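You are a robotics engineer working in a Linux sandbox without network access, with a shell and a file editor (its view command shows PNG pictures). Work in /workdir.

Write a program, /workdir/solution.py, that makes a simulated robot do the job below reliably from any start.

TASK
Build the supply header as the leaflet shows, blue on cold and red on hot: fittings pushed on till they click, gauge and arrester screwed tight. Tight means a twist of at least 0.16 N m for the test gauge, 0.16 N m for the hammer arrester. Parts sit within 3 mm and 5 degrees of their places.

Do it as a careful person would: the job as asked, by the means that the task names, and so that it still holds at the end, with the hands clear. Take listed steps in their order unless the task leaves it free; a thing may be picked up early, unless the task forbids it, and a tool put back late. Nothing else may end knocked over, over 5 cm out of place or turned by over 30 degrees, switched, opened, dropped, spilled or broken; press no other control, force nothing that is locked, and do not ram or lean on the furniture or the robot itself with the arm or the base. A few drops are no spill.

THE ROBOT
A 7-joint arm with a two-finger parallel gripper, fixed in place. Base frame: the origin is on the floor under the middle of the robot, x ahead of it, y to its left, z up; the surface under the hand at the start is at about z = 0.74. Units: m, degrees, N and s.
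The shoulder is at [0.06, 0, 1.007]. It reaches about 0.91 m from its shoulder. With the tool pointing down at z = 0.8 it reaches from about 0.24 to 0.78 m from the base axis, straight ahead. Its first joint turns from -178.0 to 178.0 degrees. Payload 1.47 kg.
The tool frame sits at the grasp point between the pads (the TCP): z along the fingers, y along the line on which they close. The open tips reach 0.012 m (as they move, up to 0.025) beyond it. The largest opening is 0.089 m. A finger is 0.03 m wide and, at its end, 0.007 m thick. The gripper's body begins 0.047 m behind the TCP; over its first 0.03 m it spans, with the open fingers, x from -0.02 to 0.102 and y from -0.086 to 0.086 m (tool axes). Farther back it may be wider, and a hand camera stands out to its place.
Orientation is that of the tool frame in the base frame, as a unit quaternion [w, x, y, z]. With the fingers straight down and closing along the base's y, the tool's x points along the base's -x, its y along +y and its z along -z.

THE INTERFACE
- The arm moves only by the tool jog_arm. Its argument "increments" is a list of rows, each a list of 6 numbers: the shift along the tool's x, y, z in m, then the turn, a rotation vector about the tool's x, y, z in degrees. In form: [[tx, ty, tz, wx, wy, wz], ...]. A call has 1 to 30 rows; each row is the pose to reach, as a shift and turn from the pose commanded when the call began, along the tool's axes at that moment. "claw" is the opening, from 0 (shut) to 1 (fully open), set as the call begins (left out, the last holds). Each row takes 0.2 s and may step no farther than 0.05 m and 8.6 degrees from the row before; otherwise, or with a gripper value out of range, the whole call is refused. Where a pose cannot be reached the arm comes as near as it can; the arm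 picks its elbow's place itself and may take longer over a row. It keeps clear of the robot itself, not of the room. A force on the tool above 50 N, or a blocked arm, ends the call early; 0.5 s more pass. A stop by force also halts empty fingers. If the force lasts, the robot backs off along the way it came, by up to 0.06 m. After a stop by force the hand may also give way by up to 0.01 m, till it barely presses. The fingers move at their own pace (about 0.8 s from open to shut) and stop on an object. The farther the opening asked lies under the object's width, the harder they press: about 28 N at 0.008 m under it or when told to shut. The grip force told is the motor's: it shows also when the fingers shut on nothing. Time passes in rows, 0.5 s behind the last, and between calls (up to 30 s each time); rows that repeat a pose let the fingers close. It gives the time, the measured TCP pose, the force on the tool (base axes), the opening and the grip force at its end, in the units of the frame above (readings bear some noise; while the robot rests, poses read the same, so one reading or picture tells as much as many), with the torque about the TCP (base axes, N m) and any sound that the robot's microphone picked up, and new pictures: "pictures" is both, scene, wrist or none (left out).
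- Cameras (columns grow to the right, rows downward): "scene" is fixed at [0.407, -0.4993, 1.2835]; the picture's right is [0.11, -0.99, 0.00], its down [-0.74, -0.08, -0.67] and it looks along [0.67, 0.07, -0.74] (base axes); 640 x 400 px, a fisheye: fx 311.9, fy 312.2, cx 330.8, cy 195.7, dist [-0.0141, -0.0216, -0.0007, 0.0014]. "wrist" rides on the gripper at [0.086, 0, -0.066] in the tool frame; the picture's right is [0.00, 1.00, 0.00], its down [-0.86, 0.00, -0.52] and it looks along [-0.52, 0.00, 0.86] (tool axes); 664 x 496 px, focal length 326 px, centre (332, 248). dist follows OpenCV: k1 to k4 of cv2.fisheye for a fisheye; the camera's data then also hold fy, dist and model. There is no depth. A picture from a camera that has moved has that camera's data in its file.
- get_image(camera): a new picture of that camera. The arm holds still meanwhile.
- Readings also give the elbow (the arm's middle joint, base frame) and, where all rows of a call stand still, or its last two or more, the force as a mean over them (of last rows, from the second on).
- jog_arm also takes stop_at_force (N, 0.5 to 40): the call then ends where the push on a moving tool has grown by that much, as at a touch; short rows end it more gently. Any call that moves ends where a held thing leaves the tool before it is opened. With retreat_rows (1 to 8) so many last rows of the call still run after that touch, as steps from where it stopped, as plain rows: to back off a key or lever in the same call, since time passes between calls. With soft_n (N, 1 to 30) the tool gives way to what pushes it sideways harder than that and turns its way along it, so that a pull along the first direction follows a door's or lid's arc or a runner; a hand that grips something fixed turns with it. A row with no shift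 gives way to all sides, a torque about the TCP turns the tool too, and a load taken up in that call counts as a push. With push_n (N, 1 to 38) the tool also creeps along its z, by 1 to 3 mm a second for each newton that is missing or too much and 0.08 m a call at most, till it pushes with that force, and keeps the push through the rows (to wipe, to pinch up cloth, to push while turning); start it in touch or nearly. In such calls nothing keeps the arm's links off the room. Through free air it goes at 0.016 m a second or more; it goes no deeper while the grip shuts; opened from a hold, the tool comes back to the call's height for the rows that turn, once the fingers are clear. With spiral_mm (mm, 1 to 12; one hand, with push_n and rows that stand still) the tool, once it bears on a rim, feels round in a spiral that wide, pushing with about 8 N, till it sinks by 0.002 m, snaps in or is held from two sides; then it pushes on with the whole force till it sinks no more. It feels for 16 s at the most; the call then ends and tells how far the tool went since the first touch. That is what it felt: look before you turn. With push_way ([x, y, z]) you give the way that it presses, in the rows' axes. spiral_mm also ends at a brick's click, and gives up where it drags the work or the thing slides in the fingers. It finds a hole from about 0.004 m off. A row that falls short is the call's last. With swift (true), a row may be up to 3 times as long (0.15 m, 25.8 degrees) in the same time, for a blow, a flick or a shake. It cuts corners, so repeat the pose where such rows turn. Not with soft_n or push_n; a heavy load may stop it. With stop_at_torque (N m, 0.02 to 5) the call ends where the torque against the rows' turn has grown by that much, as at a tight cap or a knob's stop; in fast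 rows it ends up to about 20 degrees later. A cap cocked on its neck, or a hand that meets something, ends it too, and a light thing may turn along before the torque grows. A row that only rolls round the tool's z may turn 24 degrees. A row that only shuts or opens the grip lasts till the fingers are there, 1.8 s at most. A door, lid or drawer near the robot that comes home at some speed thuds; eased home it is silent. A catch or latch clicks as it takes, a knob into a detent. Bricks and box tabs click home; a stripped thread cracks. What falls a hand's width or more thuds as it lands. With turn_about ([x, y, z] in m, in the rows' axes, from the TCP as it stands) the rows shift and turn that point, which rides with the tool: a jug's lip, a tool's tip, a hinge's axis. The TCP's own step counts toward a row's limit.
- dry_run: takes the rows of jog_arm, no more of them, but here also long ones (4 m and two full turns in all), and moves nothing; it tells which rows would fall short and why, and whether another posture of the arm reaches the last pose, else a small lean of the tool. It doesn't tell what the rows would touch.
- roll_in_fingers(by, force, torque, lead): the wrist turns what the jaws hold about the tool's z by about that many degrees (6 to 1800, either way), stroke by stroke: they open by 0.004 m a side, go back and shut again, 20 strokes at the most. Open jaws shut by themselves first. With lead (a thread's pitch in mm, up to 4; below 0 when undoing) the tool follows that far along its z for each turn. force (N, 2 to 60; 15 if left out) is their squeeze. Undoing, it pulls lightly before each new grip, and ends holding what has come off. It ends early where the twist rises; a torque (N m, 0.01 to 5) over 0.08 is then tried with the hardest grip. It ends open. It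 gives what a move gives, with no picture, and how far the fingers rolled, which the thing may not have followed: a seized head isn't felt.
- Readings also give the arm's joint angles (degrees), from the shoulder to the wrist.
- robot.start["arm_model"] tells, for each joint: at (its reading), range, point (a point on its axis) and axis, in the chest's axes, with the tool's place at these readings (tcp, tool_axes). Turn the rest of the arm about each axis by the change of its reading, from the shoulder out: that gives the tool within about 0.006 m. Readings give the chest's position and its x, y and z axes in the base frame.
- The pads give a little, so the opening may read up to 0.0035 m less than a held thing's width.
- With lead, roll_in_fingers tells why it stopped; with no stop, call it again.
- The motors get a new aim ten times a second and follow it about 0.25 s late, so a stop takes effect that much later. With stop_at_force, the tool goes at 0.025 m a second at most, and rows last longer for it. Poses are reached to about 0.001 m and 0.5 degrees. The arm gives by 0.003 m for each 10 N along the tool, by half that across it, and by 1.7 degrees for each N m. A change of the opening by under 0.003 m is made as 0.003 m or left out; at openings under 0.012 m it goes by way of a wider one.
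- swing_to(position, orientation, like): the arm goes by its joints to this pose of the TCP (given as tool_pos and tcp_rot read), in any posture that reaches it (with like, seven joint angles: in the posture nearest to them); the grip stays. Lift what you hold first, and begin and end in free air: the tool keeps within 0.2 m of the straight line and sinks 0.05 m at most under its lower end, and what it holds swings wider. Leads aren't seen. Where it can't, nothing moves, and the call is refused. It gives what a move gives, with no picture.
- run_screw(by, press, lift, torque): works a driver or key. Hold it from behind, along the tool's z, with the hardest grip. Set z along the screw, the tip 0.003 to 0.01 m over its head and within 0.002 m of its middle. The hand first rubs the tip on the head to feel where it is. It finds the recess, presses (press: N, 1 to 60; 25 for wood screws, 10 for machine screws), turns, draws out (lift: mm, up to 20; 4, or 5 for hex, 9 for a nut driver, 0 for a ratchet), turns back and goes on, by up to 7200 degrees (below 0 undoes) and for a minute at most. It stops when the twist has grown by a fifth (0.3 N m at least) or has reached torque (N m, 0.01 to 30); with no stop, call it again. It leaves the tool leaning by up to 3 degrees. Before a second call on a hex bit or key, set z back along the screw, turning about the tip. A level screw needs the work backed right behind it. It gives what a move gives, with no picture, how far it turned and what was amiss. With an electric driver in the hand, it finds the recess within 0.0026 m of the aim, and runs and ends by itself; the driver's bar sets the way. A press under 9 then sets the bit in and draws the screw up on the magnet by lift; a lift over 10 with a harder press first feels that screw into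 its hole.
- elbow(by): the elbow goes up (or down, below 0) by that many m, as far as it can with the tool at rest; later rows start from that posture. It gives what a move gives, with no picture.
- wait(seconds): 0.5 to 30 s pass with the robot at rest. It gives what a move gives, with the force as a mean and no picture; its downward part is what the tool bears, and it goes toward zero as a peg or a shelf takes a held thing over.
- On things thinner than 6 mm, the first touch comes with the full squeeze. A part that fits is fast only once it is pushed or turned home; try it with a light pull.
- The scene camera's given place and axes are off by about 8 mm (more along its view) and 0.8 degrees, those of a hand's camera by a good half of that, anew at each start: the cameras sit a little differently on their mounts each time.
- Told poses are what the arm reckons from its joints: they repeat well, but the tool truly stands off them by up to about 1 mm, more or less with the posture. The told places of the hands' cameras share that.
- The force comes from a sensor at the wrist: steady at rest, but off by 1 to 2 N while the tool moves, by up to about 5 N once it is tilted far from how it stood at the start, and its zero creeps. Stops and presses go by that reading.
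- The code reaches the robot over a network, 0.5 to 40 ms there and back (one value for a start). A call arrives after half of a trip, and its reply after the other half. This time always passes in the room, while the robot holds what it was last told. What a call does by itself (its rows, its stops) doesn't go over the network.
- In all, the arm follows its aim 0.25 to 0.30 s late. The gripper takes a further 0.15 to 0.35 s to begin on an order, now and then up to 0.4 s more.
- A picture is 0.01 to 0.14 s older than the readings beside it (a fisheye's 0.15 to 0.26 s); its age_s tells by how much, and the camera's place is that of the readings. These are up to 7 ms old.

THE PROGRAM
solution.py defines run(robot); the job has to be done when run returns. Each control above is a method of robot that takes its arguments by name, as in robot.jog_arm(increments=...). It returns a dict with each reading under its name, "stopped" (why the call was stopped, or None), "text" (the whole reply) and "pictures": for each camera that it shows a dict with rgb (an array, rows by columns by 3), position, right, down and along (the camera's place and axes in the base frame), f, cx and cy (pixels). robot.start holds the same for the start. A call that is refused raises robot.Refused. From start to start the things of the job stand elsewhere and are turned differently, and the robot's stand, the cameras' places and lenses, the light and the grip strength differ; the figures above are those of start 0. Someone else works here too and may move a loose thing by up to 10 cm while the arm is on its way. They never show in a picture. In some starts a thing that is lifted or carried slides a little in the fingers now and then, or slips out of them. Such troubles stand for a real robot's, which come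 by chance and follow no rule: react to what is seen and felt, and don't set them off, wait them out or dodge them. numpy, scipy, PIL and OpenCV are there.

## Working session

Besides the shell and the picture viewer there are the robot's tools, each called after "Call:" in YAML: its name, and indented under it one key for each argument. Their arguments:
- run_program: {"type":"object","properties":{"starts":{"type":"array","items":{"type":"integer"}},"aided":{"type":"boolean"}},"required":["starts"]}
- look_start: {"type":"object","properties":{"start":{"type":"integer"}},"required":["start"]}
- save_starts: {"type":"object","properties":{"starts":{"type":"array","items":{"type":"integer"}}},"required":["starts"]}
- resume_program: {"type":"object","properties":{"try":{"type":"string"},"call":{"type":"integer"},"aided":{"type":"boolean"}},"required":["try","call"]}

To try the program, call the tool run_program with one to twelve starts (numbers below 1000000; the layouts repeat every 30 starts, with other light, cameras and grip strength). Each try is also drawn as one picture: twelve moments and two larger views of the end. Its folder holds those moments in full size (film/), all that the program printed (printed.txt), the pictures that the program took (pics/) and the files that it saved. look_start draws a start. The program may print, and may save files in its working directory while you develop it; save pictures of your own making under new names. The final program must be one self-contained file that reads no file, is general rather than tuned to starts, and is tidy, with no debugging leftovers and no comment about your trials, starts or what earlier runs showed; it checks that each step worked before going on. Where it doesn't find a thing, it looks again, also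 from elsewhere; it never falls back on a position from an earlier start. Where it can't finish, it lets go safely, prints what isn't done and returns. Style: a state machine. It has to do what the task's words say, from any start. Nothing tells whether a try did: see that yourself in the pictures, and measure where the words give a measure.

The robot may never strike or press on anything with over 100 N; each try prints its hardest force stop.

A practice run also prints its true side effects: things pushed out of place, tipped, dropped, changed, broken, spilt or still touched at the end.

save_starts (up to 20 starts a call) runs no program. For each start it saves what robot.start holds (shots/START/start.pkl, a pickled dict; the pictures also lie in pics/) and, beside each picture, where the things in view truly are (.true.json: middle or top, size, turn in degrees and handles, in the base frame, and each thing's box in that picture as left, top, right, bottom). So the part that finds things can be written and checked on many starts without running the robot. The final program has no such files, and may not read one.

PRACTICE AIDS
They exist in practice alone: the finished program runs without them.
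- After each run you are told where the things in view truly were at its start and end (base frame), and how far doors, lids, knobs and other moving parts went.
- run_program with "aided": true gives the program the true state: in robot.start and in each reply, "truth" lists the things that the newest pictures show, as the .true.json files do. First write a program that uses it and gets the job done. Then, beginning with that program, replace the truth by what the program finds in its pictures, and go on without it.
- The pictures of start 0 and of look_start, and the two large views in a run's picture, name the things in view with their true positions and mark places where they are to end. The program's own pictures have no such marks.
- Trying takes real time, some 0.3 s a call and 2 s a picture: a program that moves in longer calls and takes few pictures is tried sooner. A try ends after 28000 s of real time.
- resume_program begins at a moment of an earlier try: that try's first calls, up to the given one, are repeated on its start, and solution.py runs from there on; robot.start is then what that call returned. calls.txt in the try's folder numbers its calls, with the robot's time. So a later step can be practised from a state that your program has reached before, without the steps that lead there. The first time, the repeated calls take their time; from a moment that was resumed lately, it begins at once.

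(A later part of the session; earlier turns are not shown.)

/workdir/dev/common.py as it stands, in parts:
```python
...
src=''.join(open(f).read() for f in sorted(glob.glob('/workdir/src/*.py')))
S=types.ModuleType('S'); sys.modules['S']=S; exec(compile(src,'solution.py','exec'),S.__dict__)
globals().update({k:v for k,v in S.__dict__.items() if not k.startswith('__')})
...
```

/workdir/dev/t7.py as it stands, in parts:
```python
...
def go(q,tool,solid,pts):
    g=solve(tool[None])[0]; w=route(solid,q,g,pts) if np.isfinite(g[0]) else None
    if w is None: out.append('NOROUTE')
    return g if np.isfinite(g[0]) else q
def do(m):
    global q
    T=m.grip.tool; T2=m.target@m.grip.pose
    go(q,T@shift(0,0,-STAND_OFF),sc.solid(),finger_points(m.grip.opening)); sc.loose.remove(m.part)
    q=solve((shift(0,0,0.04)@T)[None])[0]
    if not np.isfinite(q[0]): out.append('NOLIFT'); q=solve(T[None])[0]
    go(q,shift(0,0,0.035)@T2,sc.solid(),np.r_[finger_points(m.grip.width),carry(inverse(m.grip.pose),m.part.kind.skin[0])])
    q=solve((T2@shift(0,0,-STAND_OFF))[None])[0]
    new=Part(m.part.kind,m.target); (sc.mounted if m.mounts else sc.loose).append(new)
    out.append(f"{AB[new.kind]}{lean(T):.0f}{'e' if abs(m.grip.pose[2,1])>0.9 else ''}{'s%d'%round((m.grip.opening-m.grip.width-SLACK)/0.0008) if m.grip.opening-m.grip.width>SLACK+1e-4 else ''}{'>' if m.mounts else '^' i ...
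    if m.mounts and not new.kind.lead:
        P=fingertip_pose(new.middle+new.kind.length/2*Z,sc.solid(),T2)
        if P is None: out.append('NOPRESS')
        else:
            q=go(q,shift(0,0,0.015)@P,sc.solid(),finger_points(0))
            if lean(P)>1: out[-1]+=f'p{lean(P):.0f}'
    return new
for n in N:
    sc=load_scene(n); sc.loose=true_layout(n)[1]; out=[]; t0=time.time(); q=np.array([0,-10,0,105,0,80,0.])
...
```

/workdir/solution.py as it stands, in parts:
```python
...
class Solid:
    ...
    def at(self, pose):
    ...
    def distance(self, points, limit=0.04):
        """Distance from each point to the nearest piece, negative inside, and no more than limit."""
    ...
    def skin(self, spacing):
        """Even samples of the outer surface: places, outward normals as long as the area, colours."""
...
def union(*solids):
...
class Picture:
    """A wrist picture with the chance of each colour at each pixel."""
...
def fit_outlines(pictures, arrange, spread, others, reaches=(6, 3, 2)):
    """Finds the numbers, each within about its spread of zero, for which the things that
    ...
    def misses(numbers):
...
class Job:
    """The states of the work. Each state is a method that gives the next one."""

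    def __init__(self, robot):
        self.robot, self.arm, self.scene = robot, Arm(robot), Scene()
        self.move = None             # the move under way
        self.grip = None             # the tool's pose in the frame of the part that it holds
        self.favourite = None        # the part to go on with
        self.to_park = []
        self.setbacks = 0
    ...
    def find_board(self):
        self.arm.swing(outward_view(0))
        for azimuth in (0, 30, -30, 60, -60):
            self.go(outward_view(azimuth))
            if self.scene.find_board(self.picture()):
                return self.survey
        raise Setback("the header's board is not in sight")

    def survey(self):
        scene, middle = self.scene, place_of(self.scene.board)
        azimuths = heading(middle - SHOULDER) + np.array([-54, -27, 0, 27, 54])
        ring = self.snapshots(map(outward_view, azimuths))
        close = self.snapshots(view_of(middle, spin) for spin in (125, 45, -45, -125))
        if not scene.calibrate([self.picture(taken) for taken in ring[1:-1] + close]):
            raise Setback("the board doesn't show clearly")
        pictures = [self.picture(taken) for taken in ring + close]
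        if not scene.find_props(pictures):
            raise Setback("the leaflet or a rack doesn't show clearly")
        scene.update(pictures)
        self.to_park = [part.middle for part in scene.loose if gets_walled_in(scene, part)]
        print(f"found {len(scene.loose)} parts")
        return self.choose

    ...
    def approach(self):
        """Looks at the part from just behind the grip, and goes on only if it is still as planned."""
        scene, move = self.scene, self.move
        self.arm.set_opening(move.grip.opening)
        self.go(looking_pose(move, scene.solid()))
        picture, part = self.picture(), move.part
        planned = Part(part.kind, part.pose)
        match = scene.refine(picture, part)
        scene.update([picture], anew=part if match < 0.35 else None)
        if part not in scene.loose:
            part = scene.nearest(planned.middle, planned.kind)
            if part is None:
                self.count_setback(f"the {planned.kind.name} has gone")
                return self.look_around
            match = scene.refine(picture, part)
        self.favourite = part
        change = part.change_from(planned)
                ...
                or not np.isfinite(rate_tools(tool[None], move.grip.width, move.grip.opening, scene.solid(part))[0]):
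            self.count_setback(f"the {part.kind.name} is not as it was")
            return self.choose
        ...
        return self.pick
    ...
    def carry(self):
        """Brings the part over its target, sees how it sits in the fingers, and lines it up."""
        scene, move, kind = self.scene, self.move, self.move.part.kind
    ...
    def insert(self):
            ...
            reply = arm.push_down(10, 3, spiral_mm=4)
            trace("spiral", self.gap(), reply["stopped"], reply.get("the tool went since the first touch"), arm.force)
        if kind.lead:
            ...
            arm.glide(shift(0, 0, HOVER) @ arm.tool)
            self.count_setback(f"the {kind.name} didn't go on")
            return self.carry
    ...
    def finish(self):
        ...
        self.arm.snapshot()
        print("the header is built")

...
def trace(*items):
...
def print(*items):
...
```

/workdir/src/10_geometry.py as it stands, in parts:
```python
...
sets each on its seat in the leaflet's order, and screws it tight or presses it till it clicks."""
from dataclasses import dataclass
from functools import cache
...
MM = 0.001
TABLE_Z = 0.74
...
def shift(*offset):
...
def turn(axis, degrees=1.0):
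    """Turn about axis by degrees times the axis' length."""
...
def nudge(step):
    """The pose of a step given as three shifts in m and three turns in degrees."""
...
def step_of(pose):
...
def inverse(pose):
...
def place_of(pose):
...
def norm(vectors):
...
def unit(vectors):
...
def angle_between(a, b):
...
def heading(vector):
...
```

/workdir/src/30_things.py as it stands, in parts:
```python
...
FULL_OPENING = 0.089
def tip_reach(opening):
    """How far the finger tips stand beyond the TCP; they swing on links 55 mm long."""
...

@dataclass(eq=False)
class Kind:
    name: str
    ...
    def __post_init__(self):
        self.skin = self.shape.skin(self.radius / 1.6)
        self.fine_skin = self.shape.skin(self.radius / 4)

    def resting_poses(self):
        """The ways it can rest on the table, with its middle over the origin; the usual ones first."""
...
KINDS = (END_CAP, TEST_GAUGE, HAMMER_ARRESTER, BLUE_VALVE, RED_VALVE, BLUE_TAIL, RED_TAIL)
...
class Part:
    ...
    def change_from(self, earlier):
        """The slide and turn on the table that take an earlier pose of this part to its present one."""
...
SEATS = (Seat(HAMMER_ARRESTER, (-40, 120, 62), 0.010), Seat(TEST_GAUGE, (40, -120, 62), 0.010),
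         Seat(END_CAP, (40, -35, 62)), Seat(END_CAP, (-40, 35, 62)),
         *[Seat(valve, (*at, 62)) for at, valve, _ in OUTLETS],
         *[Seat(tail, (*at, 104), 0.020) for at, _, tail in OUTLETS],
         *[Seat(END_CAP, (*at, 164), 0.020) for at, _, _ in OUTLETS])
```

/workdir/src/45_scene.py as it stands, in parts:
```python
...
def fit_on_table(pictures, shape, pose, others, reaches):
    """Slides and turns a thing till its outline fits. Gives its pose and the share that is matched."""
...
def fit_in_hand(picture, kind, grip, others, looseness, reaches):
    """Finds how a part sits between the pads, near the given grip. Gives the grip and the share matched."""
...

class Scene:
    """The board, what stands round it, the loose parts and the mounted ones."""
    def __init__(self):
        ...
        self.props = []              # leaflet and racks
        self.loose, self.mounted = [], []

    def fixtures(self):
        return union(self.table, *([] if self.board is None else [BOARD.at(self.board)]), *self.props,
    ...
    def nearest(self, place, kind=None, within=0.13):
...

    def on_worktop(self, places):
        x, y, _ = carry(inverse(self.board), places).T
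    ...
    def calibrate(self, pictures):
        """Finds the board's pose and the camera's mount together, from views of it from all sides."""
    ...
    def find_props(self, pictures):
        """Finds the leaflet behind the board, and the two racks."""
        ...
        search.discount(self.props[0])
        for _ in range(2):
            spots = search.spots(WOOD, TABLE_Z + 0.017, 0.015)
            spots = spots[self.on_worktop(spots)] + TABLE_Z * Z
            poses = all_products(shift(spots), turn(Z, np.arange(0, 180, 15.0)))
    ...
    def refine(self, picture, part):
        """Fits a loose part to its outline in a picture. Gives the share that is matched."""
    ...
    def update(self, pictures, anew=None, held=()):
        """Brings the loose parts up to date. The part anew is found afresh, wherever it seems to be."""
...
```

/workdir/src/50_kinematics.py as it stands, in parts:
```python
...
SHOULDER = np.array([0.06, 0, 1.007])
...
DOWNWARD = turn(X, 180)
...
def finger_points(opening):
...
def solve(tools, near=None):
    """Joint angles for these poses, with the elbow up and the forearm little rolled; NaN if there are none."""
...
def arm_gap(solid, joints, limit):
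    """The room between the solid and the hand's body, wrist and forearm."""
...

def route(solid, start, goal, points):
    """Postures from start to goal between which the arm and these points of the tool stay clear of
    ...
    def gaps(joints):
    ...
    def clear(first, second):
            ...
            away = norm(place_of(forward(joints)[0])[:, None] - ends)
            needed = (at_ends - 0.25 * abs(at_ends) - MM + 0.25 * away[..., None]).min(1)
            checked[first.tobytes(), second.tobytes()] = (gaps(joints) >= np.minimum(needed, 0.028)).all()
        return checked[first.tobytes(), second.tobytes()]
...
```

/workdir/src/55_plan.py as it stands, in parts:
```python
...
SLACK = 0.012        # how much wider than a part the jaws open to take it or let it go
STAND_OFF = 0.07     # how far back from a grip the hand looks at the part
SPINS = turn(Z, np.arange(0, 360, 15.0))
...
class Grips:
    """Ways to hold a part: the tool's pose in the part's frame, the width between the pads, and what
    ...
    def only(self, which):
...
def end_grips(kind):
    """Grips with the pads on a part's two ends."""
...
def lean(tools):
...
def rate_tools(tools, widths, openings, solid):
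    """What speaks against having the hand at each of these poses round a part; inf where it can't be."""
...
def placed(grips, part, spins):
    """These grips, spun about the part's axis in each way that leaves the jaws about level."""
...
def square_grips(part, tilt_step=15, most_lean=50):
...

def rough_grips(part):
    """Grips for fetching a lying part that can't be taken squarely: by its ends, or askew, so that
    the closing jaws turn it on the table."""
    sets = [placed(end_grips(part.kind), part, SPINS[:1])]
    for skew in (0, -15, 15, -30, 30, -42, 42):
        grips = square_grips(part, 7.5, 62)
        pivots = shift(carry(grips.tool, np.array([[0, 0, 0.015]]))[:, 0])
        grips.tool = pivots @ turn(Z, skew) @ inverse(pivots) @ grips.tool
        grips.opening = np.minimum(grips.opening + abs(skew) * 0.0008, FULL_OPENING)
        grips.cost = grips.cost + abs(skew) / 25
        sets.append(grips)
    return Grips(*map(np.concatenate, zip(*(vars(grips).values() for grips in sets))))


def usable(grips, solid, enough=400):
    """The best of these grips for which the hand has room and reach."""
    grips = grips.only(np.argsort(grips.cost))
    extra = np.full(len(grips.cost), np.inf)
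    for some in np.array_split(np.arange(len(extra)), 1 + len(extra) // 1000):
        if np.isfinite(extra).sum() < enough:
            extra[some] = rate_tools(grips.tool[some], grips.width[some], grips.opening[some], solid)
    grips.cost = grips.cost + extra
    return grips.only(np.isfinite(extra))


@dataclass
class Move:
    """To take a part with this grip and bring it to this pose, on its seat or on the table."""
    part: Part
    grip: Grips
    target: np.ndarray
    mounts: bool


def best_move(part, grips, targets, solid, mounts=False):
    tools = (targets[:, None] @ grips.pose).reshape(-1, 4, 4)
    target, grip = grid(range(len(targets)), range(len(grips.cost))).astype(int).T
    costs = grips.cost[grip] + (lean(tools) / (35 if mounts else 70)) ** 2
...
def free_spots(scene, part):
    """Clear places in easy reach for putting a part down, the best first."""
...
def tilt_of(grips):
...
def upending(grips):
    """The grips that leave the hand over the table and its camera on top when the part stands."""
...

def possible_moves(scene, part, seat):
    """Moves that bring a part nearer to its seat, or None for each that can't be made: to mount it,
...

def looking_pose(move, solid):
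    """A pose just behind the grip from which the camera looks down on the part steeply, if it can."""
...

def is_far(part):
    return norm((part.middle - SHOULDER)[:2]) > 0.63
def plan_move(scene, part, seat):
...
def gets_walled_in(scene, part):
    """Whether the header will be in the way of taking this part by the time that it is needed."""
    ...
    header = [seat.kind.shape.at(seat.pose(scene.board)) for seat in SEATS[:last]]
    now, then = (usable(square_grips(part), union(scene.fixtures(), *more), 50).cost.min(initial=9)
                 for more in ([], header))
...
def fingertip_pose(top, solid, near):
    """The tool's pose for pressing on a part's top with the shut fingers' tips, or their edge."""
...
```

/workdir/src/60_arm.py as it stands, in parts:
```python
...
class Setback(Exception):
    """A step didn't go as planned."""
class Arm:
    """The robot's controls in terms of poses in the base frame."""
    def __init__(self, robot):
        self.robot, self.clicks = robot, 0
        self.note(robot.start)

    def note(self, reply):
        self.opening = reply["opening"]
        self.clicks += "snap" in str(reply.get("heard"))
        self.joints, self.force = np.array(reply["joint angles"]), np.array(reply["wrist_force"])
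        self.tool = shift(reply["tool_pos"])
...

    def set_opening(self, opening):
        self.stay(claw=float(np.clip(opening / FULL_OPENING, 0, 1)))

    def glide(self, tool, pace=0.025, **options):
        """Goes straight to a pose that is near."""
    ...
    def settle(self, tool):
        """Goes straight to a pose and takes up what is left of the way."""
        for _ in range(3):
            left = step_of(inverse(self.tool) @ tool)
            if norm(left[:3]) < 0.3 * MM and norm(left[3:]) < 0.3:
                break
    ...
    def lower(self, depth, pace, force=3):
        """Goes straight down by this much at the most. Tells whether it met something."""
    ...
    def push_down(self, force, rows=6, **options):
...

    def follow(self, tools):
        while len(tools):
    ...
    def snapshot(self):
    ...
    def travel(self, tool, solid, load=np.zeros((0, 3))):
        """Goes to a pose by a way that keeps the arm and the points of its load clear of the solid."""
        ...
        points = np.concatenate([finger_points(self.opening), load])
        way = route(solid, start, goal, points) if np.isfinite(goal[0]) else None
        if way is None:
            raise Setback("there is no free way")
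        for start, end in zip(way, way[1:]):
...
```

```bash
cd /workdir; python - <<'E'
import re
def sub(f,a,b,n=1):
    s=open(f).read(); assert s.count(a)>=1,(f,a); open(f,'w').write(s.replace(a,b) if n==0 else s.replace(a,b,n))
f='src/10_geometry.py'
sub(f,'from dataclasses import dataclass','from contextlib import suppress\nfrom dataclasses import dataclass')
f='src/30_things.py'
sub(f,"""        self.fine_skin = self.shape.skin(self.radius / 4)
""","""        self.fine_skin = self.shape.skin(self.radius / 4)
        self.finest_skin = self.shape.skin(self.radius / 8)
""")
f='src/45_scene.py'
s=open(f).read()
a=s.index('SP = ['); b=s.index('class Scene')
s=s[:a]+'''def fit_in_hand(picture, kind, grip, others):
    """Finds how a part sits between the pads: about as in the given grip, unless it has clearly slid."""
    pads = shift(0, 0, 0.012)

    def held(numbers):
        x, y, z, swing, roll = numbers
        return pads @ nudge([x, y, z, 0, swing, 0]) @ inverse(pads) @ inverse(grip) @ turn(Z, roll)

    def arrange(numbers, _):
        return picture.camera, [(kind.shape, picture.tool @ held(numbers))]

    spread = np.array([MM, 0.7 * MM, 2 * MM, 1.5, 4 if kind.lever else 0.001])
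    near, (match,) = fit_outlines([picture], arrange, spread, others, (10, 5, 3, 2), 40)
    far, (far_match,) = fit_outlines([picture], arrange, spread * [4, 1.5, 4, 5, 4], others, (30, 20, 12, 6, 3, 2), 40)
    trace("fits", match, far_match, near * [1000, 1000, 1000, 1, 1], far * [1000, 1000, 1000, 1, 1])
    return inverse(held(far if far_match > max(match + 0.1, 0.35) else near))


'''+s[b:]
s=s.replace('''        self.loose, self.mounted = [], []
''','''        self.loose, self.mounted = [], []
        self.misses = []             # poses of the tool at which a grip has failed
''')
s=s.replace('''    def on_worktop(self''','''    def missing(self):
        """How many parts are still needed but not known to be anywhere."""
        needed, known = [seat.kind for seat in SEATS[len(self.mounted):]], [part.kind for part in self.loose]
        return sum(max(needed.count(kind) - known.count(kind), 0) for kind in KINDS)

    def on_worktop(self''')
open(f,'w').write(s)

f='src/50_kinematics.py'
sub(f,'def route(solid, start, goal, points):','def route(solid, start, goal, points, caution):')
sub(f,"""            needed = (at_ends - 0.25 * abs(at_ends) - MM + 0.25 * away[..., None]).min(1)
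            checked[first.tobytes(), second.tobytes()] = (gaps(joints) >= np.minimum(needed, 0.028)).all()""",
"""            needed = (at_ends - 0.25 * abs(at_ends) - MM + 0.25 * caution * away[..., None]).min(1)
            checked[first.tobytes(), second.tobytes()] = (gaps(joints) >= np.minimum(needed, 0.028 * caution)).all()""")

f='src/55_plan.py'
s=open(f).read()
a=s.index('def rough_grips'); b=s.index('@dataclass\nclass Move')
s=s[:a]+'''def rough_grips(part):
    """Grips for fetching a lying part that can't be taken squarely: by its ends, or askew."""
    sets = []
    for square in (placed(end_grips(part.kind), part, SPINS[:1]), square_grips(part, 7.5, 62)):
        pivots = shift(carry(square.tool, np.array([[0, 0, 0.015]]))[:, 0])
        for skew in (0, -10, 10, -20, 20, -30, 30):
            sets.append(Grips(square.pose, square.width, square.cost + abs(skew) / 25,
                              pivots @ turn(Z, skew) @ inverse(pivots) @ square.tool,
                              np.minimum(square.opening + abs(skew) * 0.0008, FULL_OPENING)))
    return Grips(*map(np.concatenate, zip(*(vars(grips).values() for grips in sets))))


def climbing(part, grips):
    """How far upward the part's surface faces where the closing pads first meet it: 0 to 1."""
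    places, normals, _ = part.kind.finest_skin
    x, y, z = np.moveaxis(carry(inverse(grips.tool) @ part.pose, places), -1, 0)
    between = (abs(x) < 0.015) & (z < tip_reach(grips.opening - SLACK)[:, None])
    sides = np.where(between, [y, -y], -1)
    first = sides > sides.max(2, keepdims=True) - 0.4 * MM
    return (first @ (unit(normals) @ part.pose[2, :3]) / first.sum(2)).max(0).clip(0)


def usable(part, grips, solid, enough=400):
    """The best of these grips for which the hand has room and reach, and which won't ride up on the part."""
    grips = grips.only(np.argsort(grips.cost))
    extra = np.full(len(grips.cost), np.inf)
    for some in np.array_split(np.arange(len(extra)), 1 + len(extra) // 500):
        if np.isfinite(extra).sum() < enough:
            extra[some] = rate_tools(grips.tool[some], grips.width[some], grips.opening[some], solid)
            some = some[np.isfinite(extra[some]) & part.lies]
            rise = climbing(part, grips.only(some))
            extra[some] += np.where(rise < 0.45, 5 * rise ** 2, np.inf)
    grips.cost = grips.cost + extra
    return grips.only(np.isfinite(extra))


'''+s[b:]
a=s.index('def possible_moves'); b=s.index('def looking_pose')
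s=s[:a]+'''def shifting_move(part, grips, spot, solid):
    """The best move that puts a part down on a spot the same way up as it is."""
    foot = np.r_[part.middle[:2], carry(part.pose, part.kind.fine_skin[0])[:, 2].min() - TABLE_Z]
    return best_move(part, grips, shift(spot) @ SPINS @ shift(-foot) @ part.pose, solid)


def possible_moves(scene, part, seat):
    """Moves that bring a part nearer to its seat, or None for each that can't be made: to mount it,
    to stand it up in easy reach, to lay it so that it can be stood up, or just to fetch it."""
    kind, solid, spots = part.kind, scene.solid(part), list(free_spots(scene, part))
    standing, *lying, _ = kind.resting_poses()

    def promising(grips):
        for miss in scene.misses:
            unlike = norm(place_of(grips.tool - miss)) / 0.03 + norm((grips.tool - miss)[:, :3, 1:]).max(1) / 0.4
            grips.cost = grips.cost + np.maximum(1 - unlike, 0)
        return usable(part, grips, solid)

    grips = promising(upending(square_grips(part)))
    if seat and part.tilt < 10:
        fit = tilt_of(grips) < (1 if kind.lead else 46 if kind.radius < 0.01 or not is_far(part) else 16)
        fit &= (norm(grips.pose[:, :2, 3]) < 0.1 * MM) | (not kind.lead)
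        targets = seat.pose(scene.board) @ (SPINS[:1] if kind.lever else SPINS)
        yield best_move(part, grips.only(fit), targets, solid, True)
    for spot in spots:
        yield best_move(part, grips, shift(spot) @ SPINS @ standing[0], solid)
    grips = promising(square_grips(part))
    for spot in spots if len(grips.cost) else ():
        for away in (0, -30, 30, -60, 60, -90, 90):
            way = shift(spot) @ turn(Z, heading(spot - SHOULDER) + 90 + away)
            move = best_move(part, grips, way @ np.array([poses[0] for poses in lying]), solid)
            laid = move and Part(kind, move.target)
            if laid and len(usable(laid, upending(square_grips(laid)), solid, 1).cost):
                yield move
    if part.lies:
        grips = promising(rough_grips(part))
    for spot in spots:
        yield shifting_move(part, grips, spot, solid)


'''+s[b:]
s=s.replace('(usable(square_grips(part), union(','(usable(part, square_grips(part), union(')
open(f,'w').write(s)

f='src/60_arm.py'
sub(f,"""        self.clicks += "snap" in str(reply.get("heard"))
""","""        self.clicks += str(reply.get("heard")).count("snap") - str(reply.get("heard")).count("pop")
""")
sub(f,"""        self.robot, self.clicks = robot, 0
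""","""        self.robot = robot
        self.clicks = 0              # fittings heard to snap on, less those heard to pop off
        self.squeezes = False
""")
sub(f,"""    def set_opening(self, opening):
""","""    def rest(self, seconds):
        self.note(self.robot.wait(seconds=seconds))

    def set_opening(self, opening):
        self.squeezes = opening == 0
""")
sub(f,"""        for _ in range(3):
            left = step_of(inverse(self.tool) @ tool)
            if norm(left[:3]) < 0.3 * MM and norm(left[3:]) < 0.3:""","""        for _ in range(2):
            left = step_of(inverse(self.tool) @ tool)
            if norm(left[:3]) < 0.3 * MM and norm(left[3:]) < 0.3:""")
sub(f,"""    def follow(self, tools):""",'''    def roll(self, degrees, lead, **options):
        """Turns a screwed part till something stops it. Gives the reason."""
        self.squeezes = False
        for _ in range(4):
            reply = self.note(self.robot.roll_in_fingers(by=degrees, lead=np.sign(degrees) * lead, **options))
            trace("roll", reply["fingers rolled"], reply["stopped"])
            if reply["stopped"]:
                return reply["stopped"]
        return ""

    def follow(self, tools):''')
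sub(f,"""        way = route(solid, start, goal, points) if np.isfinite(goal[0]) else None
        if way is None:
""","""        ways = (route(solid, start, goal, points, caution) for caution in (1, 0.4) if np.isfinite(goal[0]))
        way = next((way for way in ways if way is not None), None)
        if way is None:
""")
E
cat > src/70_job.py <<'E'
# ---------------------------------------------------------------- the job

TWIST = 0.25         # N m, a safe step over the 0.16 that count as tight
HOVER = 0.028        # how high a part waits over the rim or table that it is to meet
MOST_EFFORTS = 24    # moves and setbacks for any one seat


def outward_view(azimuth, out=0.56, height=1.08, tilt=31):
    return shift(SHOULDER * [1, 1, 0]) @ turn(Z, azimuth) @ shift(out, 0, height) @ turn(Y, -tilt) @ DOWNWARD


def view_of(place, spin):
    """A pose of the tool from which the camera looks down on a place on the table."""
    tilt = 12 + 120 * max(norm((place - SHOULDER)[:2]) - 0.62, 0)
    return (shift(*place[:2], TABLE_Z) @ turn(Z, heading(place - SHOULDER)) @ turn(Y, -tilt) @ turn(Z, spin)
            @ DOWNWARD @ shift(0.06, 0, -0.255))


class Job:
    """The states of the work. Each state is a method that gives the next one."""

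    def __init__(self, robot):
        self.arm, self.scene = Arm(robot), Scene()
        self.surveyed = False
        self.move = None             # the move under way
        self.grip = None             # the tool's pose in the frame of the part that it holds
        self.proud = 0.0             # how far the part on the present seat is over its seated height
        self.last_place = None       # where the part of the last move was last known to be
        self.favourite = None        # the part to go on with
        self.to_park = []            # places of parts to be taken out of the header's way
        self.not_found = 0
        self.efforts = 0

    @property
    def seat(self):
        return SEATS[len(self.scene.mounted)]

    @property
    def held(self):
        return Part(self.move.part.kind, self.arm.tool @ inverse(self.grip))

    @property
    def seated(self):
        return Part(self.move.part.kind, self.move.target)

    def picture(self, snapshot=None):
        return Picture(*(snapshot or self.arm.snapshot()), self.scene.mount, self.scene.solid())

    def go(self, tool, *obstacles):
        load = np.zeros((0, 3)) if self.grip is None else carry(inverse(self.grip), self.held.kind.skin[0])
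        self.arm.travel(tool, union(self.scene.solid(), *obstacles), load)

    def snapshots(self, tools):
        """Takes a picture from each of these poses at which the arm has reach and room."""
        taken = []
        for tool in tools:
            if has_room(tool, self.arm.opening, self.scene.solid()):
                self.go(tool)
                taken.append(self.arm.snapshot())
        return taken

    def board_views(self):
        """Two sets of views: a row along the table, and a ring round the board. No two calls after
        a setback give quite the same ones."""
        middle, aside = place_of(self.scene.board), 9 * np.sin(2 * self.efforts)
        return ([outward_view(heading(middle - SHOULDER) + side + aside) for side in (-54, -27, 0, 27, 54)],
                [view_of(middle, spin + aside) for spin in (125, 45, -45, -125)])

    def take(self, tool, grip):
        """Slides the open fingers round a part, from behind, and closes them on it."""
        arm = self.arm
        arm.glide(tool @ shift(0, 0, -STAND_OFF))
        arm.glide(tool, 0.004, stop_at_force=7)
        arm.settle(tool)
        arm.set_opening(0)
        trace("grip", arm.opening, grip.width, lean(arm.tool), arm.force)
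        if not grip.width - 0.0055 < arm.opening < grip.opening - SLACK + 0.005:
            raise Setback(f"the jaws didn't close squarely on the {self.move.part.kind.name}")
        self.grip = grip.pose

    def let_go(self):
        self.last_place, self.grip = self.held.middle, None
        self.arm.set_opening(max(self.move.grip.width, self.arm.opening * self.arm.squeezes) + SLACK)
        self.arm.glide(self.arm.tool @ shift(0, 0, -STAND_OFF))

    # -- getting to know the table

    def find_board(self):
        self.arm.swing(outward_view(0))
        for azimuth in (0, 30, -30, 60, -60):
            self.go(outward_view(azimuth + 9 * np.sin(2 * self.efforts)))
            if self.scene.find_board(self.picture()):
                return self.survey
        raise Setback("the header's board is not in sight")

    def survey(self):
        scene = self.scene
        row, ring = map(self.snapshots, self.board_views())
        if not scene.calibrate([self.picture(taken) for taken in row[1:-1] + ring]):
            raise Setback("the board doesn't show clearly")
        pictures = [self.picture(taken) for taken in row + ring]
        if not scene.find_props(pictures):
            raise Setback("the leaflet or a rack doesn't show clearly")
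        scene.update(pictures)
        self.surveyed, self.last_place = True, place_of(scene.board)
        print(f"found {len(scene.loose)} parts")
        return self.take_stock

    def look_around(self):
        """Looks where a part was last, then from ever more places till none is missing."""
        azimuth = heading(place_of(self.scene.board) - SHOULDER)
        inner_row = [outward_view(azimuth + side, 0.36, 1.1, 12) for side in (60, 20, -20, -60)]
        for views in ([view_of(self.last_place, spin) for spin in (40, -40)], *self.board_views(), inner_row):
            pictures = [self.picture(taken) for taken in self.snapshots(views)]
            if pictures:
                found = self.scene.update(pictures)
                trace("around", self.scene.missing(), [(part.kind.name, part.middle.round(3), round(part.tilt)) for part in found])
                if not self.scene.missing():
                    break
        self.not_found = self.scene.missing()
        return self.take_stock

    def take_stock(self):
        self.to_park = [part.middle for part in self.scene.loose if gets_walled_in(self.scene, part)]
        return self.choose

    # -- taking a part

    def choose(self):
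        scene = self.scene
        self.efforts += 1
        if len(scene.mounted) == len(SEATS) or self.efforts > MOST_EFFORTS:
            return self.finish
        if scene.missing() > self.not_found:
            return self.look_around
        while self.to_park:
            part = scene.nearest(self.to_park.pop(), within=0.03)
            self.move = part and plan_move(scene, part, self.seat if part.kind is self.seat.kind else None)
            if self.move:
                return self.approach
        place = place_of(self.seat.pose(scene.board))
        parts = [part for part in scene.loose if part.kind is self.seat.kind]
        for part in sorted(parts, key=lambda part: (part is not self.favourite, part.lies, norm(part.middle - place))):
            self.move = plan_move(scene, part, self.seat)
            if self.move:
                return self.approach
        self.efforts += MOST_EFFORTS // 4
        raise Setback(f"no {self.seat.kind.name} is within reach")

    def approach(self):
        """Looks at the part from just behind the grip, and goes on only if it is still as planned."""
        arm, scene, move, part = self.arm, self.scene, self.move, self.move.part
        planned, self.last_place = Part(part.kind, part.pose), part.middle
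        if arm.opening > move.grip.opening:
            arm.set_opening(move.grip.opening)
        self.go(looking_pose(move, scene.solid()))
        arm.set_opening(move.grip.opening)
        picture = self.picture()
        match = scene.refine(picture, part)
        scene.update([picture], anew=part if match < 0.35 else None)
        if part not in scene.loose:
            part = scene.nearest(planned.middle, planned.kind)
            if part is None:
                raise Setback(f"the {planned.kind.name} has gone")
            trace("anew", match)
            match = scene.refine(picture, part)
        self.favourite = part
        change = part.change_from(planned)
        tool = change @ move.grip.tool
        trace("see", planned.kind.name, match, step_of(inverse(move.grip.tool) @ tool), "mount" if move.mounts else "shift", move.grip.opening - move.grip.width)
        if (norm(part.middle - planned.middle) > 0.02
                or angle_between(part.pose[:3, 2], (change @ planned.pose)[:3, 2]) > 20
                or np.isinf(rate_tools(tool[None], move.grip.width, move.grip.opening, scene.solid(part))[0])):
            print(f"the {part.kind.name} is not as it was")
            return self.take_stock
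        move.part, move.grip.tool = part, tool
        return self.pick

    def pick(self):
        arm, scene, move = self.arm, self.scene, self.move
        scene.misses.append(move.grip.tool)
        self.take(move.grip.tool, move.grip)
        scene.loose.remove(move.part)
        arm.glide(shift(0, 0, 0.025) @ arm.tool, 0.008)
        scene.misses.pop()
        return self.carry

    def carry(self):
        """Brings the part over its target, sees how it sits in the fingers, and lines it up."""
        scene, move, kind = self.scene, self.move, self.move.part.kind
        over = shift(0, 0, HOVER + (self.seat.depth if move.mounts else 0)) @ move.target
        self.go(over @ self.grip)
        self.grip = fit_in_hand(self.picture(), kind, self.grip, scene.solid())
        if self.arm.opening < move.grip.width - 0.008:
            raise Setback(f"the {kind.name} has turned in the fingers or left them")
        if move.mounts and kind.lead and (angle_between(self.grip[:3, 2], -Z) > 4
                                          or abs(inverse(self.grip)[0, 3]) > 0.003):
            raise Setback(f"the {kind.name} sits askew in the fingers")
        self.arm.settle(over @ self.grip)
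        return self.insert if move.mounts else self.set_down

    def gap(self):
        """How far the held part still is over its target."""
        return self.held.pose[2, 3] - self.move.target[2, 3]

    def set_down(self):
        move = self.move
        self.arm.lower(HOVER - 0.008, 0.003, 5)
        touched = self.arm.lower(0.02, 0.001)
        trace("down", touched, self.held.middle - self.seated.middle, self.arm.force)
        if self.gap() > 0.012:
            raise Setback("something is in the way on the table")
        self.favourite = Part(move.part.kind, shift((self.held.middle - self.seated.middle) * [1, 1, 0]) @ move.target)
        self.scene.loose.append(self.favourite)
        self.let_go()
        return self.choose

    # -- mounting it

    def insert(self):
        """Lowers the part on to its seat, feeling for the way in if it meets the rim."""
        arm, kind, depth = self.arm, self.move.part.kind, self.seat.depth
        arm.clicks, rest = 0, depth - 0.002 if kind.lead else 0.004
        arm.lower(HOVER - 0.006, 0.003, 5)
        arm.lower(depth + 0.009, 0.001)
        trace("touch", self.gap(), arm.force)
        if self.gap() > rest:
            arm.push_down(7, 8, soft_n=2)
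            trace("ease", self.gap(), arm.force)
        if self.gap() > max(rest, depth - 0.004):
            reply = arm.push_down(10, 3, spiral_mm=4)
            trace("spiral", self.gap(), str(reply["stopped"])[:50], reply.get("the tool went since the first touch"), arm.force)
        if self.gap() > rest and not kind.lead:
            arm.push_down(14, 10, soft_n=2)
            trace("ease", self.gap(), arm.force)
        if not -0.008 < self.gap() < rest + 0.003 and arm.clicks < 1:
            arm.glide(shift(0, 0, HOVER + depth - self.gap()) @ arm.tool, 0.005)
            raise Setback(f"the {kind.name} didn't go on")
        if kind.lead:
            return self.screw
        self.let_go()
        return self.align if kind.lever else self.press

    def feel_top(self):
        """Sets the shut fingertips on the part on the seat, and so finds how high it stands."""
        arm, part = self.arm, self.seated
        tool = fingertip_pose(part.middle + part.kind.length / 2 * Z, self.scene.solid() + part.solid, arm.tool)
        if tool is None:
            raise Setback(f"there is no room over the {part.kind.name}")
        arm.set_opening(0)
        self.go(shift(0, 0, 0.026) @ tool, part.solid)
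        arm.lower(0.019, 0.002, 5)
        arm.lower(0.014, 0.001)
        self.proud = arm.tool[2, 3] - tool[2, 3]
        trace("top", self.proud, lean(tool), arm.force)
        if self.proud < -0.005:
            raise Setback(f"the {part.kind.name} has fallen off")

    def screw(self):
        reason = self.arm.roll(1800, self.move.part.kind.lead, torque=TWIST)
        self.let_go()
        self.feel_top()
        self.arm.glide(shift(0, 0, STAND_OFF) @ self.arm.tool)
        return self.tick_off if "torque asked" in reason and self.proud < 0.003 else self.take_off

    def press(self):
        """Presses on the part ever harder till it clicks."""
        arm = self.arm
        self.feel_top()
        for force in (18, 28, 38):
            if arm.clicks < 1 and self.proud < 0.012:
                arm.push_down(force, soft_n=2)
                trace("push", arm.force, arm.clicks)
        if arm.clicks < 1 and self.proud < 0.012:
            arm.lower(0.003, 0.0003, 9)
        arm.glide(shift(0, 0, 0.01) @ arm.tool, 0.005)
        arm.glide(shift(0, 0, STAND_OFF - 0.01) @ arm.tool)
        if arm.clicks < 1:
            return self.take_off
        return self.align if self.move.part.kind.lever else self.tick_off

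    def take_again(self, pose):
        """Grips the part on the seat, which has this pose."""
        tool = pose @ self.move.grip.pose
        self.go(tool @ shift(0, 0, -STAND_OFF), self.seated.kind.shape.at(pose))
        self.arm.set_opening(self.move.grip.width + SLACK)
        self.take(tool, self.move.grip)

    def align(self):
        """Looks down on a valve on its stub, and turns it till its lever points the right way."""
        arm, scene, valve = self.arm, self.scene, self.seated
        for _ in range(3):
            self.go(pose_over(valve, scene.solid() + valve.solid), valve.solid)
            arm.set_opening(0.06)
            pose, match = fit_on_table([self.picture()], valve.kind.shape, valve.pose, scene.solid(), (14, 8, 4, 2))
            error = heading((inverse(valve.pose) @ pose)[:3, 0])
            trace("yaw", error, match, step_of(inverse(valve.pose) @ pose))
            if match < 0.35 or abs(error) < (3 if arm.clicks > 0 else 1.5):
                break
            self.take_again(valve.pose @ turn(Z, error))
            arm.glide(valve.pose @ turn(Z, -error) @ inverse(valve.pose) @ arm.tool)
            trace("turned", arm.force)
            self.let_go()
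        return self.tick_off if arm.clicks > 0 else self.press

    def take_off(self):
        """Takes a part off its seat for another try, unless a light pull shows that it is fast after all."""
        arm, kind = self.arm, self.move.part.kind
        print(f"the {kind.name} may not be fast")
        self.take_again(shift(0, 0, self.proud) @ self.move.target)
        if kind.lead:
            arm.roll(-1800, kind.lead)
            arm.set_opening(0)
        else:
            weight = arm.force[2]
            arm.glide(shift(0, 0, 0.0025) @ arm.tool, 0.0005)
            trace("pull", arm.force, weight)
            if self.proud < 0.003 and weight - arm.force[2] > 5:
                self.let_go()
                return self.tick_off
        arm.glide(shift(0, 0, self.seat.depth + 0.01) @ arm.tool, 0.003)
        return self.put_aside

    def tick_off(self):
        self.scene.mounted.append(self.seated)
        self.efforts = 0
        print(f"{len(self.scene.mounted)}: the {self.seated.kind.name} is on")
        return self.choose

    # -- what goes wrong, and the end

    def recover(self):
        """Gets the hand clear after a setback, and sees whether it still holds the part."""
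        arm = self.arm
        arm.rest(2)
        if not self.surveyed:
            return self.find_board
        if self.grip is not None and arm.squeezes and arm.opening > 0.008:
            arm.glide(shift(0, 0, 0.015) @ arm.tool, 0.005)
            return self.put_aside
        if self.grip is not None:
            self.last_place, self.grip = self.held.middle, None
        if arm.squeezes and arm.opening > 0.008:
            arm.set_opening(arm.opening + SLACK)
        if arm.tool[2, 3] < TABLE_Z + 0.22:
            arm.glide(arm.tool @ shift(0, 0, -0.05), 0.01, may_stop=True)
        return self.look_around

    def put_aside(self):
        """Makes for a free spot, so that the part can be put down and gripped afresh."""
        part, grips = self.move.part, self.move.grip.only(None)
        grips.pose = self.grip[None]
        spots = np.roll(list(free_spots(self.scene, self.held)), self.efforts, axis=0)
        move = next(filter(None, (shifting_move(part, grips, spot, self.scene.solid()) for spot in spots)), None)
        if move is None:
            raise Setback(f"there is no room to put the {part.kind.name} down")
        self.move = move
        return self.carry

    def finish(self):
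        with suppress(Setback, self.arm.robot.Refused):
            if self.grip is not None:
                self.arm.lower(0.15, 0.005)
                self.let_go()
            self.go(outward_view(heading(place_of(self.arm.tool) - SHOULDER), 0.4))
        left = [seat.kind.name for seat in SEATS[len(self.scene.mounted):]]
        print("not mounted: " + ", ".join(left) if left else "the header is built")


def run(robot):
    job = Job(robot)
    state = job.find_board
    while state:
        try:
            state = state()
        except (Setback, robot.Refused, ValueError) as setback:
            print(setback)
            job.efforts += 1
            state = job.recover if job.efforts < MOST_EFFORTS + 4 else job.finish
E
python - <<'E'
f='/workdir/src/55_plan.py'
s=open(f).read()
s=s.replace('''def is_far(part):''','''def pose_over(valve, solid):
    """A pose from which the camera sees a standing valve with its lever straight behind it, or before it."""
    tools = valve.pose @ shift(0, 0, valve.kind.length) @ turn(Z, [180, 0]) @ DOWNWARD @ shift(0, 0, -STAND_OFF)
    return tools[(rate_tools(tools, 0.06, 0.06, solid) + [0, 1]).argmin()]


def has_room(tool, opening, solid):
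    joints = solve(tool[None])
    return (np.isfinite(joints[0, 0]) and arm_gap(solid, joints, 0.04)[0] > 0.02
            and solid.distance(carry(tool, finger_points(opening))).min() > 0.02)


def is_far(part):''')
open(f,'w').write(s)
f='/workdir/dev/common.py'
s=open(f).read()
s=s.replace("exec(compile(src,'solution.py','exec'),S.__dict__)","exec(compile(src,'solution.py','exec'),S.__dict__); S.trace=lambda *a:None")
open(f,'w').write(s)
f='/workdir/dev/t7.py'
s=open(f).read()
s=s.replace("w=route(solid,q,g,pts) if np.isfinite(g[0]) else None\n","w=route(solid,q,g,pts,1) if np.isfinite(g[0]) else None\n    if w is None and np.isfinite(g[0]): w=route(solid,q,g,pts,0.4); out.append('tight')\n")
s=s.replace("shift(0,0,0.035)@T2","shift(0,0,HOVER+0.018*m.mounts)@T2").replace("shift(0,0,0.04)@T","shift(0,0,0.025)@T").replace("shift(0,0,0.015)@P","shift(0,0,0.026)@P")
s=s.replace("    return new\n","""    if m.mounts and new.kind.lever:
        P=pose_over(new,sc.solid()); q=go(q,P,sc.solid(),finger_points(0.06))
        if (inverse(new.pose)@P)[0,0]>0: out[-1]+='N'
    return new
""")
open(f,'w').write(s)
E
./build.sh dev
cd dev; export OMP_NUM_THREADS=1 OPENBLAS_NUM_THREADS=1; (timeout 570 python t7.py 2 5 7 23 26 10 0 > ../tmp/t7a.txt 2>&1 &  timeout 570 python t7.py 4 8 19 20 28 11 12 > ../tmp/t7b.txt 2>&1; wait); cat ../tmp/t7a.txt ../tmp/t7b.txt
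```

```text
1744 solution.py
2 14 A30^60 A0>0 G0>0 c0>0 c0>0 v15_15 v30^60 v0>0 v34es10_34 v30^60 v0>0 v0_0 v30^60 v0>0 v0_0 v30^60 v0>0 t15>15 t15>15 t15>15 t15>15 c0>0 c0>0 c0>0 c0>0
5 15 PARK c45^45 A30^60 A0>0 G0>0 c0>0 c0>0 v4e_4 v0_0 v30^60 v0>0 v30^60 v0>0 v4e_3 v30^60 v0>0 tight v45_45 v30^60 v0>0 t15>15 t30>30 t0>0 t0>0 c15>15 c0>0 c15>15 c0>0
7 15 A30^60 A0>0 tight G0>0 c0>0 c0>0 v3e_3 v45s10_45 v30^60 v0>0 v30^60 v0>0 v30^60 v0>0 v0_0 v30^60 v0>0 t15>15 t15>15 t15>15 t15>15 c0>0 c0>0 c15>15 c0>0
23 9 A30^60 A0>0 G0>0 c0>0 c0>0 v0_0 v30^60 v0>0 v30^60 v0>0 v30^60 v0>0 v30_30 v30^60 v0>0 t15>15 t15>15 t15>15 t15>15 c0>0 c0>0 c0>0 c0>0
26 12 A30^60 A0>0 G0>0 c0>0 c0>0 v30^60 v0>0 v37s30_37 v0_0 v30^60 v0>0 v30^60 v0>0 v15_15 v30^60 v0>0 t15>15 t15>15 t15>15 t15>15 c15>15 c0>0 c0>0 c0>0
10 12 A4_15 A30^60 A0>0 G0>0 c15>15 tight c0>0 v4e_4 v15_15 v30^60 v0>0 v30^60 v0>0 v0>0 v30^60 v0>0 t15>15 t15>15 t0>0 t0>0 c15>15 c0>0 c0>0 c45^45 c0>0
0 10 A4_15 A30^60 A0>0 G0>0 c15>15 c0>0 v0_0 v30^60 v0>0 v30^60 v0>0 v0_0 v0_0 v30^60 v0>0 v30^60 v0>0 t0>0 t0>0 t15>15 t30>30 c0>0 c0>0 c15>15 c0>0
4 14 PARK c30^30 PARK v15_15 A19_15 A30^60 A0>0 G30^30 G0>0 c15>15 c0>0 v30^60 v30>30p10 NOROUTE v30^60 v0>0p10 v0_0 v30^60 v0>0 v30^60 v0>0 t30>30p10 t45>45p10 t0>0 t15>15 c15>15p10 c15>15p10 c0>0 c0>0
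8 12 A23s20_23 A32^60 A0>0 G0>0 c0>0 c0>0 v15_15 v30^60 v15>15 v30^60 v0>0 v15_15 v30^60 v0>0 v0_0 v30^60 v0>0 t15>15 t15>15 t0>0 t0>0 c0>0 c15>15 c15>15 c30^30 c0>0
19 14 A32_30 A30^60 A0>0 G0>0 c0>0 c15>15 v30_30 v4e_4 v30^60 v0>0 v30^60 v0>0 v0_0 v30^60 v0>0 v30^60 v0>0 t30>30p10 t30>30 t0>0 t0>0 c0>0p10 c0>0 c0>0 c15>15
20 10 A11_0 A30^60 A0>0 G0>0 c0>0 c0>0 v30^60 v0>0 v30^60 v0>0 v15_15 v0_0 v30^60 v0>0 v30^60 v0>0 t15>15 t15>15 t15>15 t15>15 c0>0 c0>0 c0>0 c0>0
28 13 PARK c45^45 PARK c15^15 A30^60 A0>0 G15^15 G0>0 c0>0 c0>0 v15_15 v30^60 v0>0 v30^60 v0>0 v30^60 v0>0 v0_0 v30^60 v0>0 t30>30p10 t30>30 t0>0 t0>0 c15>15p10 c0>0 c0>0 c0>0
11 13 PARK c45^45 A30^60 A0>0 G0>0 c0>0 c0>0 v30^60 v0>0 v30^60 v0>0 v0>0 v30^60 v0>0 t15>15 t15>15 t15>15 t15>15 c30^30 c0>0 c0>0 c15>15 c0>0
12 12 PARK c15^15 A30^60 A0>0 G0>0 c0>0 c0>0 v0_0 v30^60 v0>0 v30^60 v0>0 v30^60 v0>0 v15_15 v30^60 v0>0 t30>30p10 t30>30 t0>0 t0>0 tight c15>15p10 c0>0 c15>15 c45^45 c0>0
```

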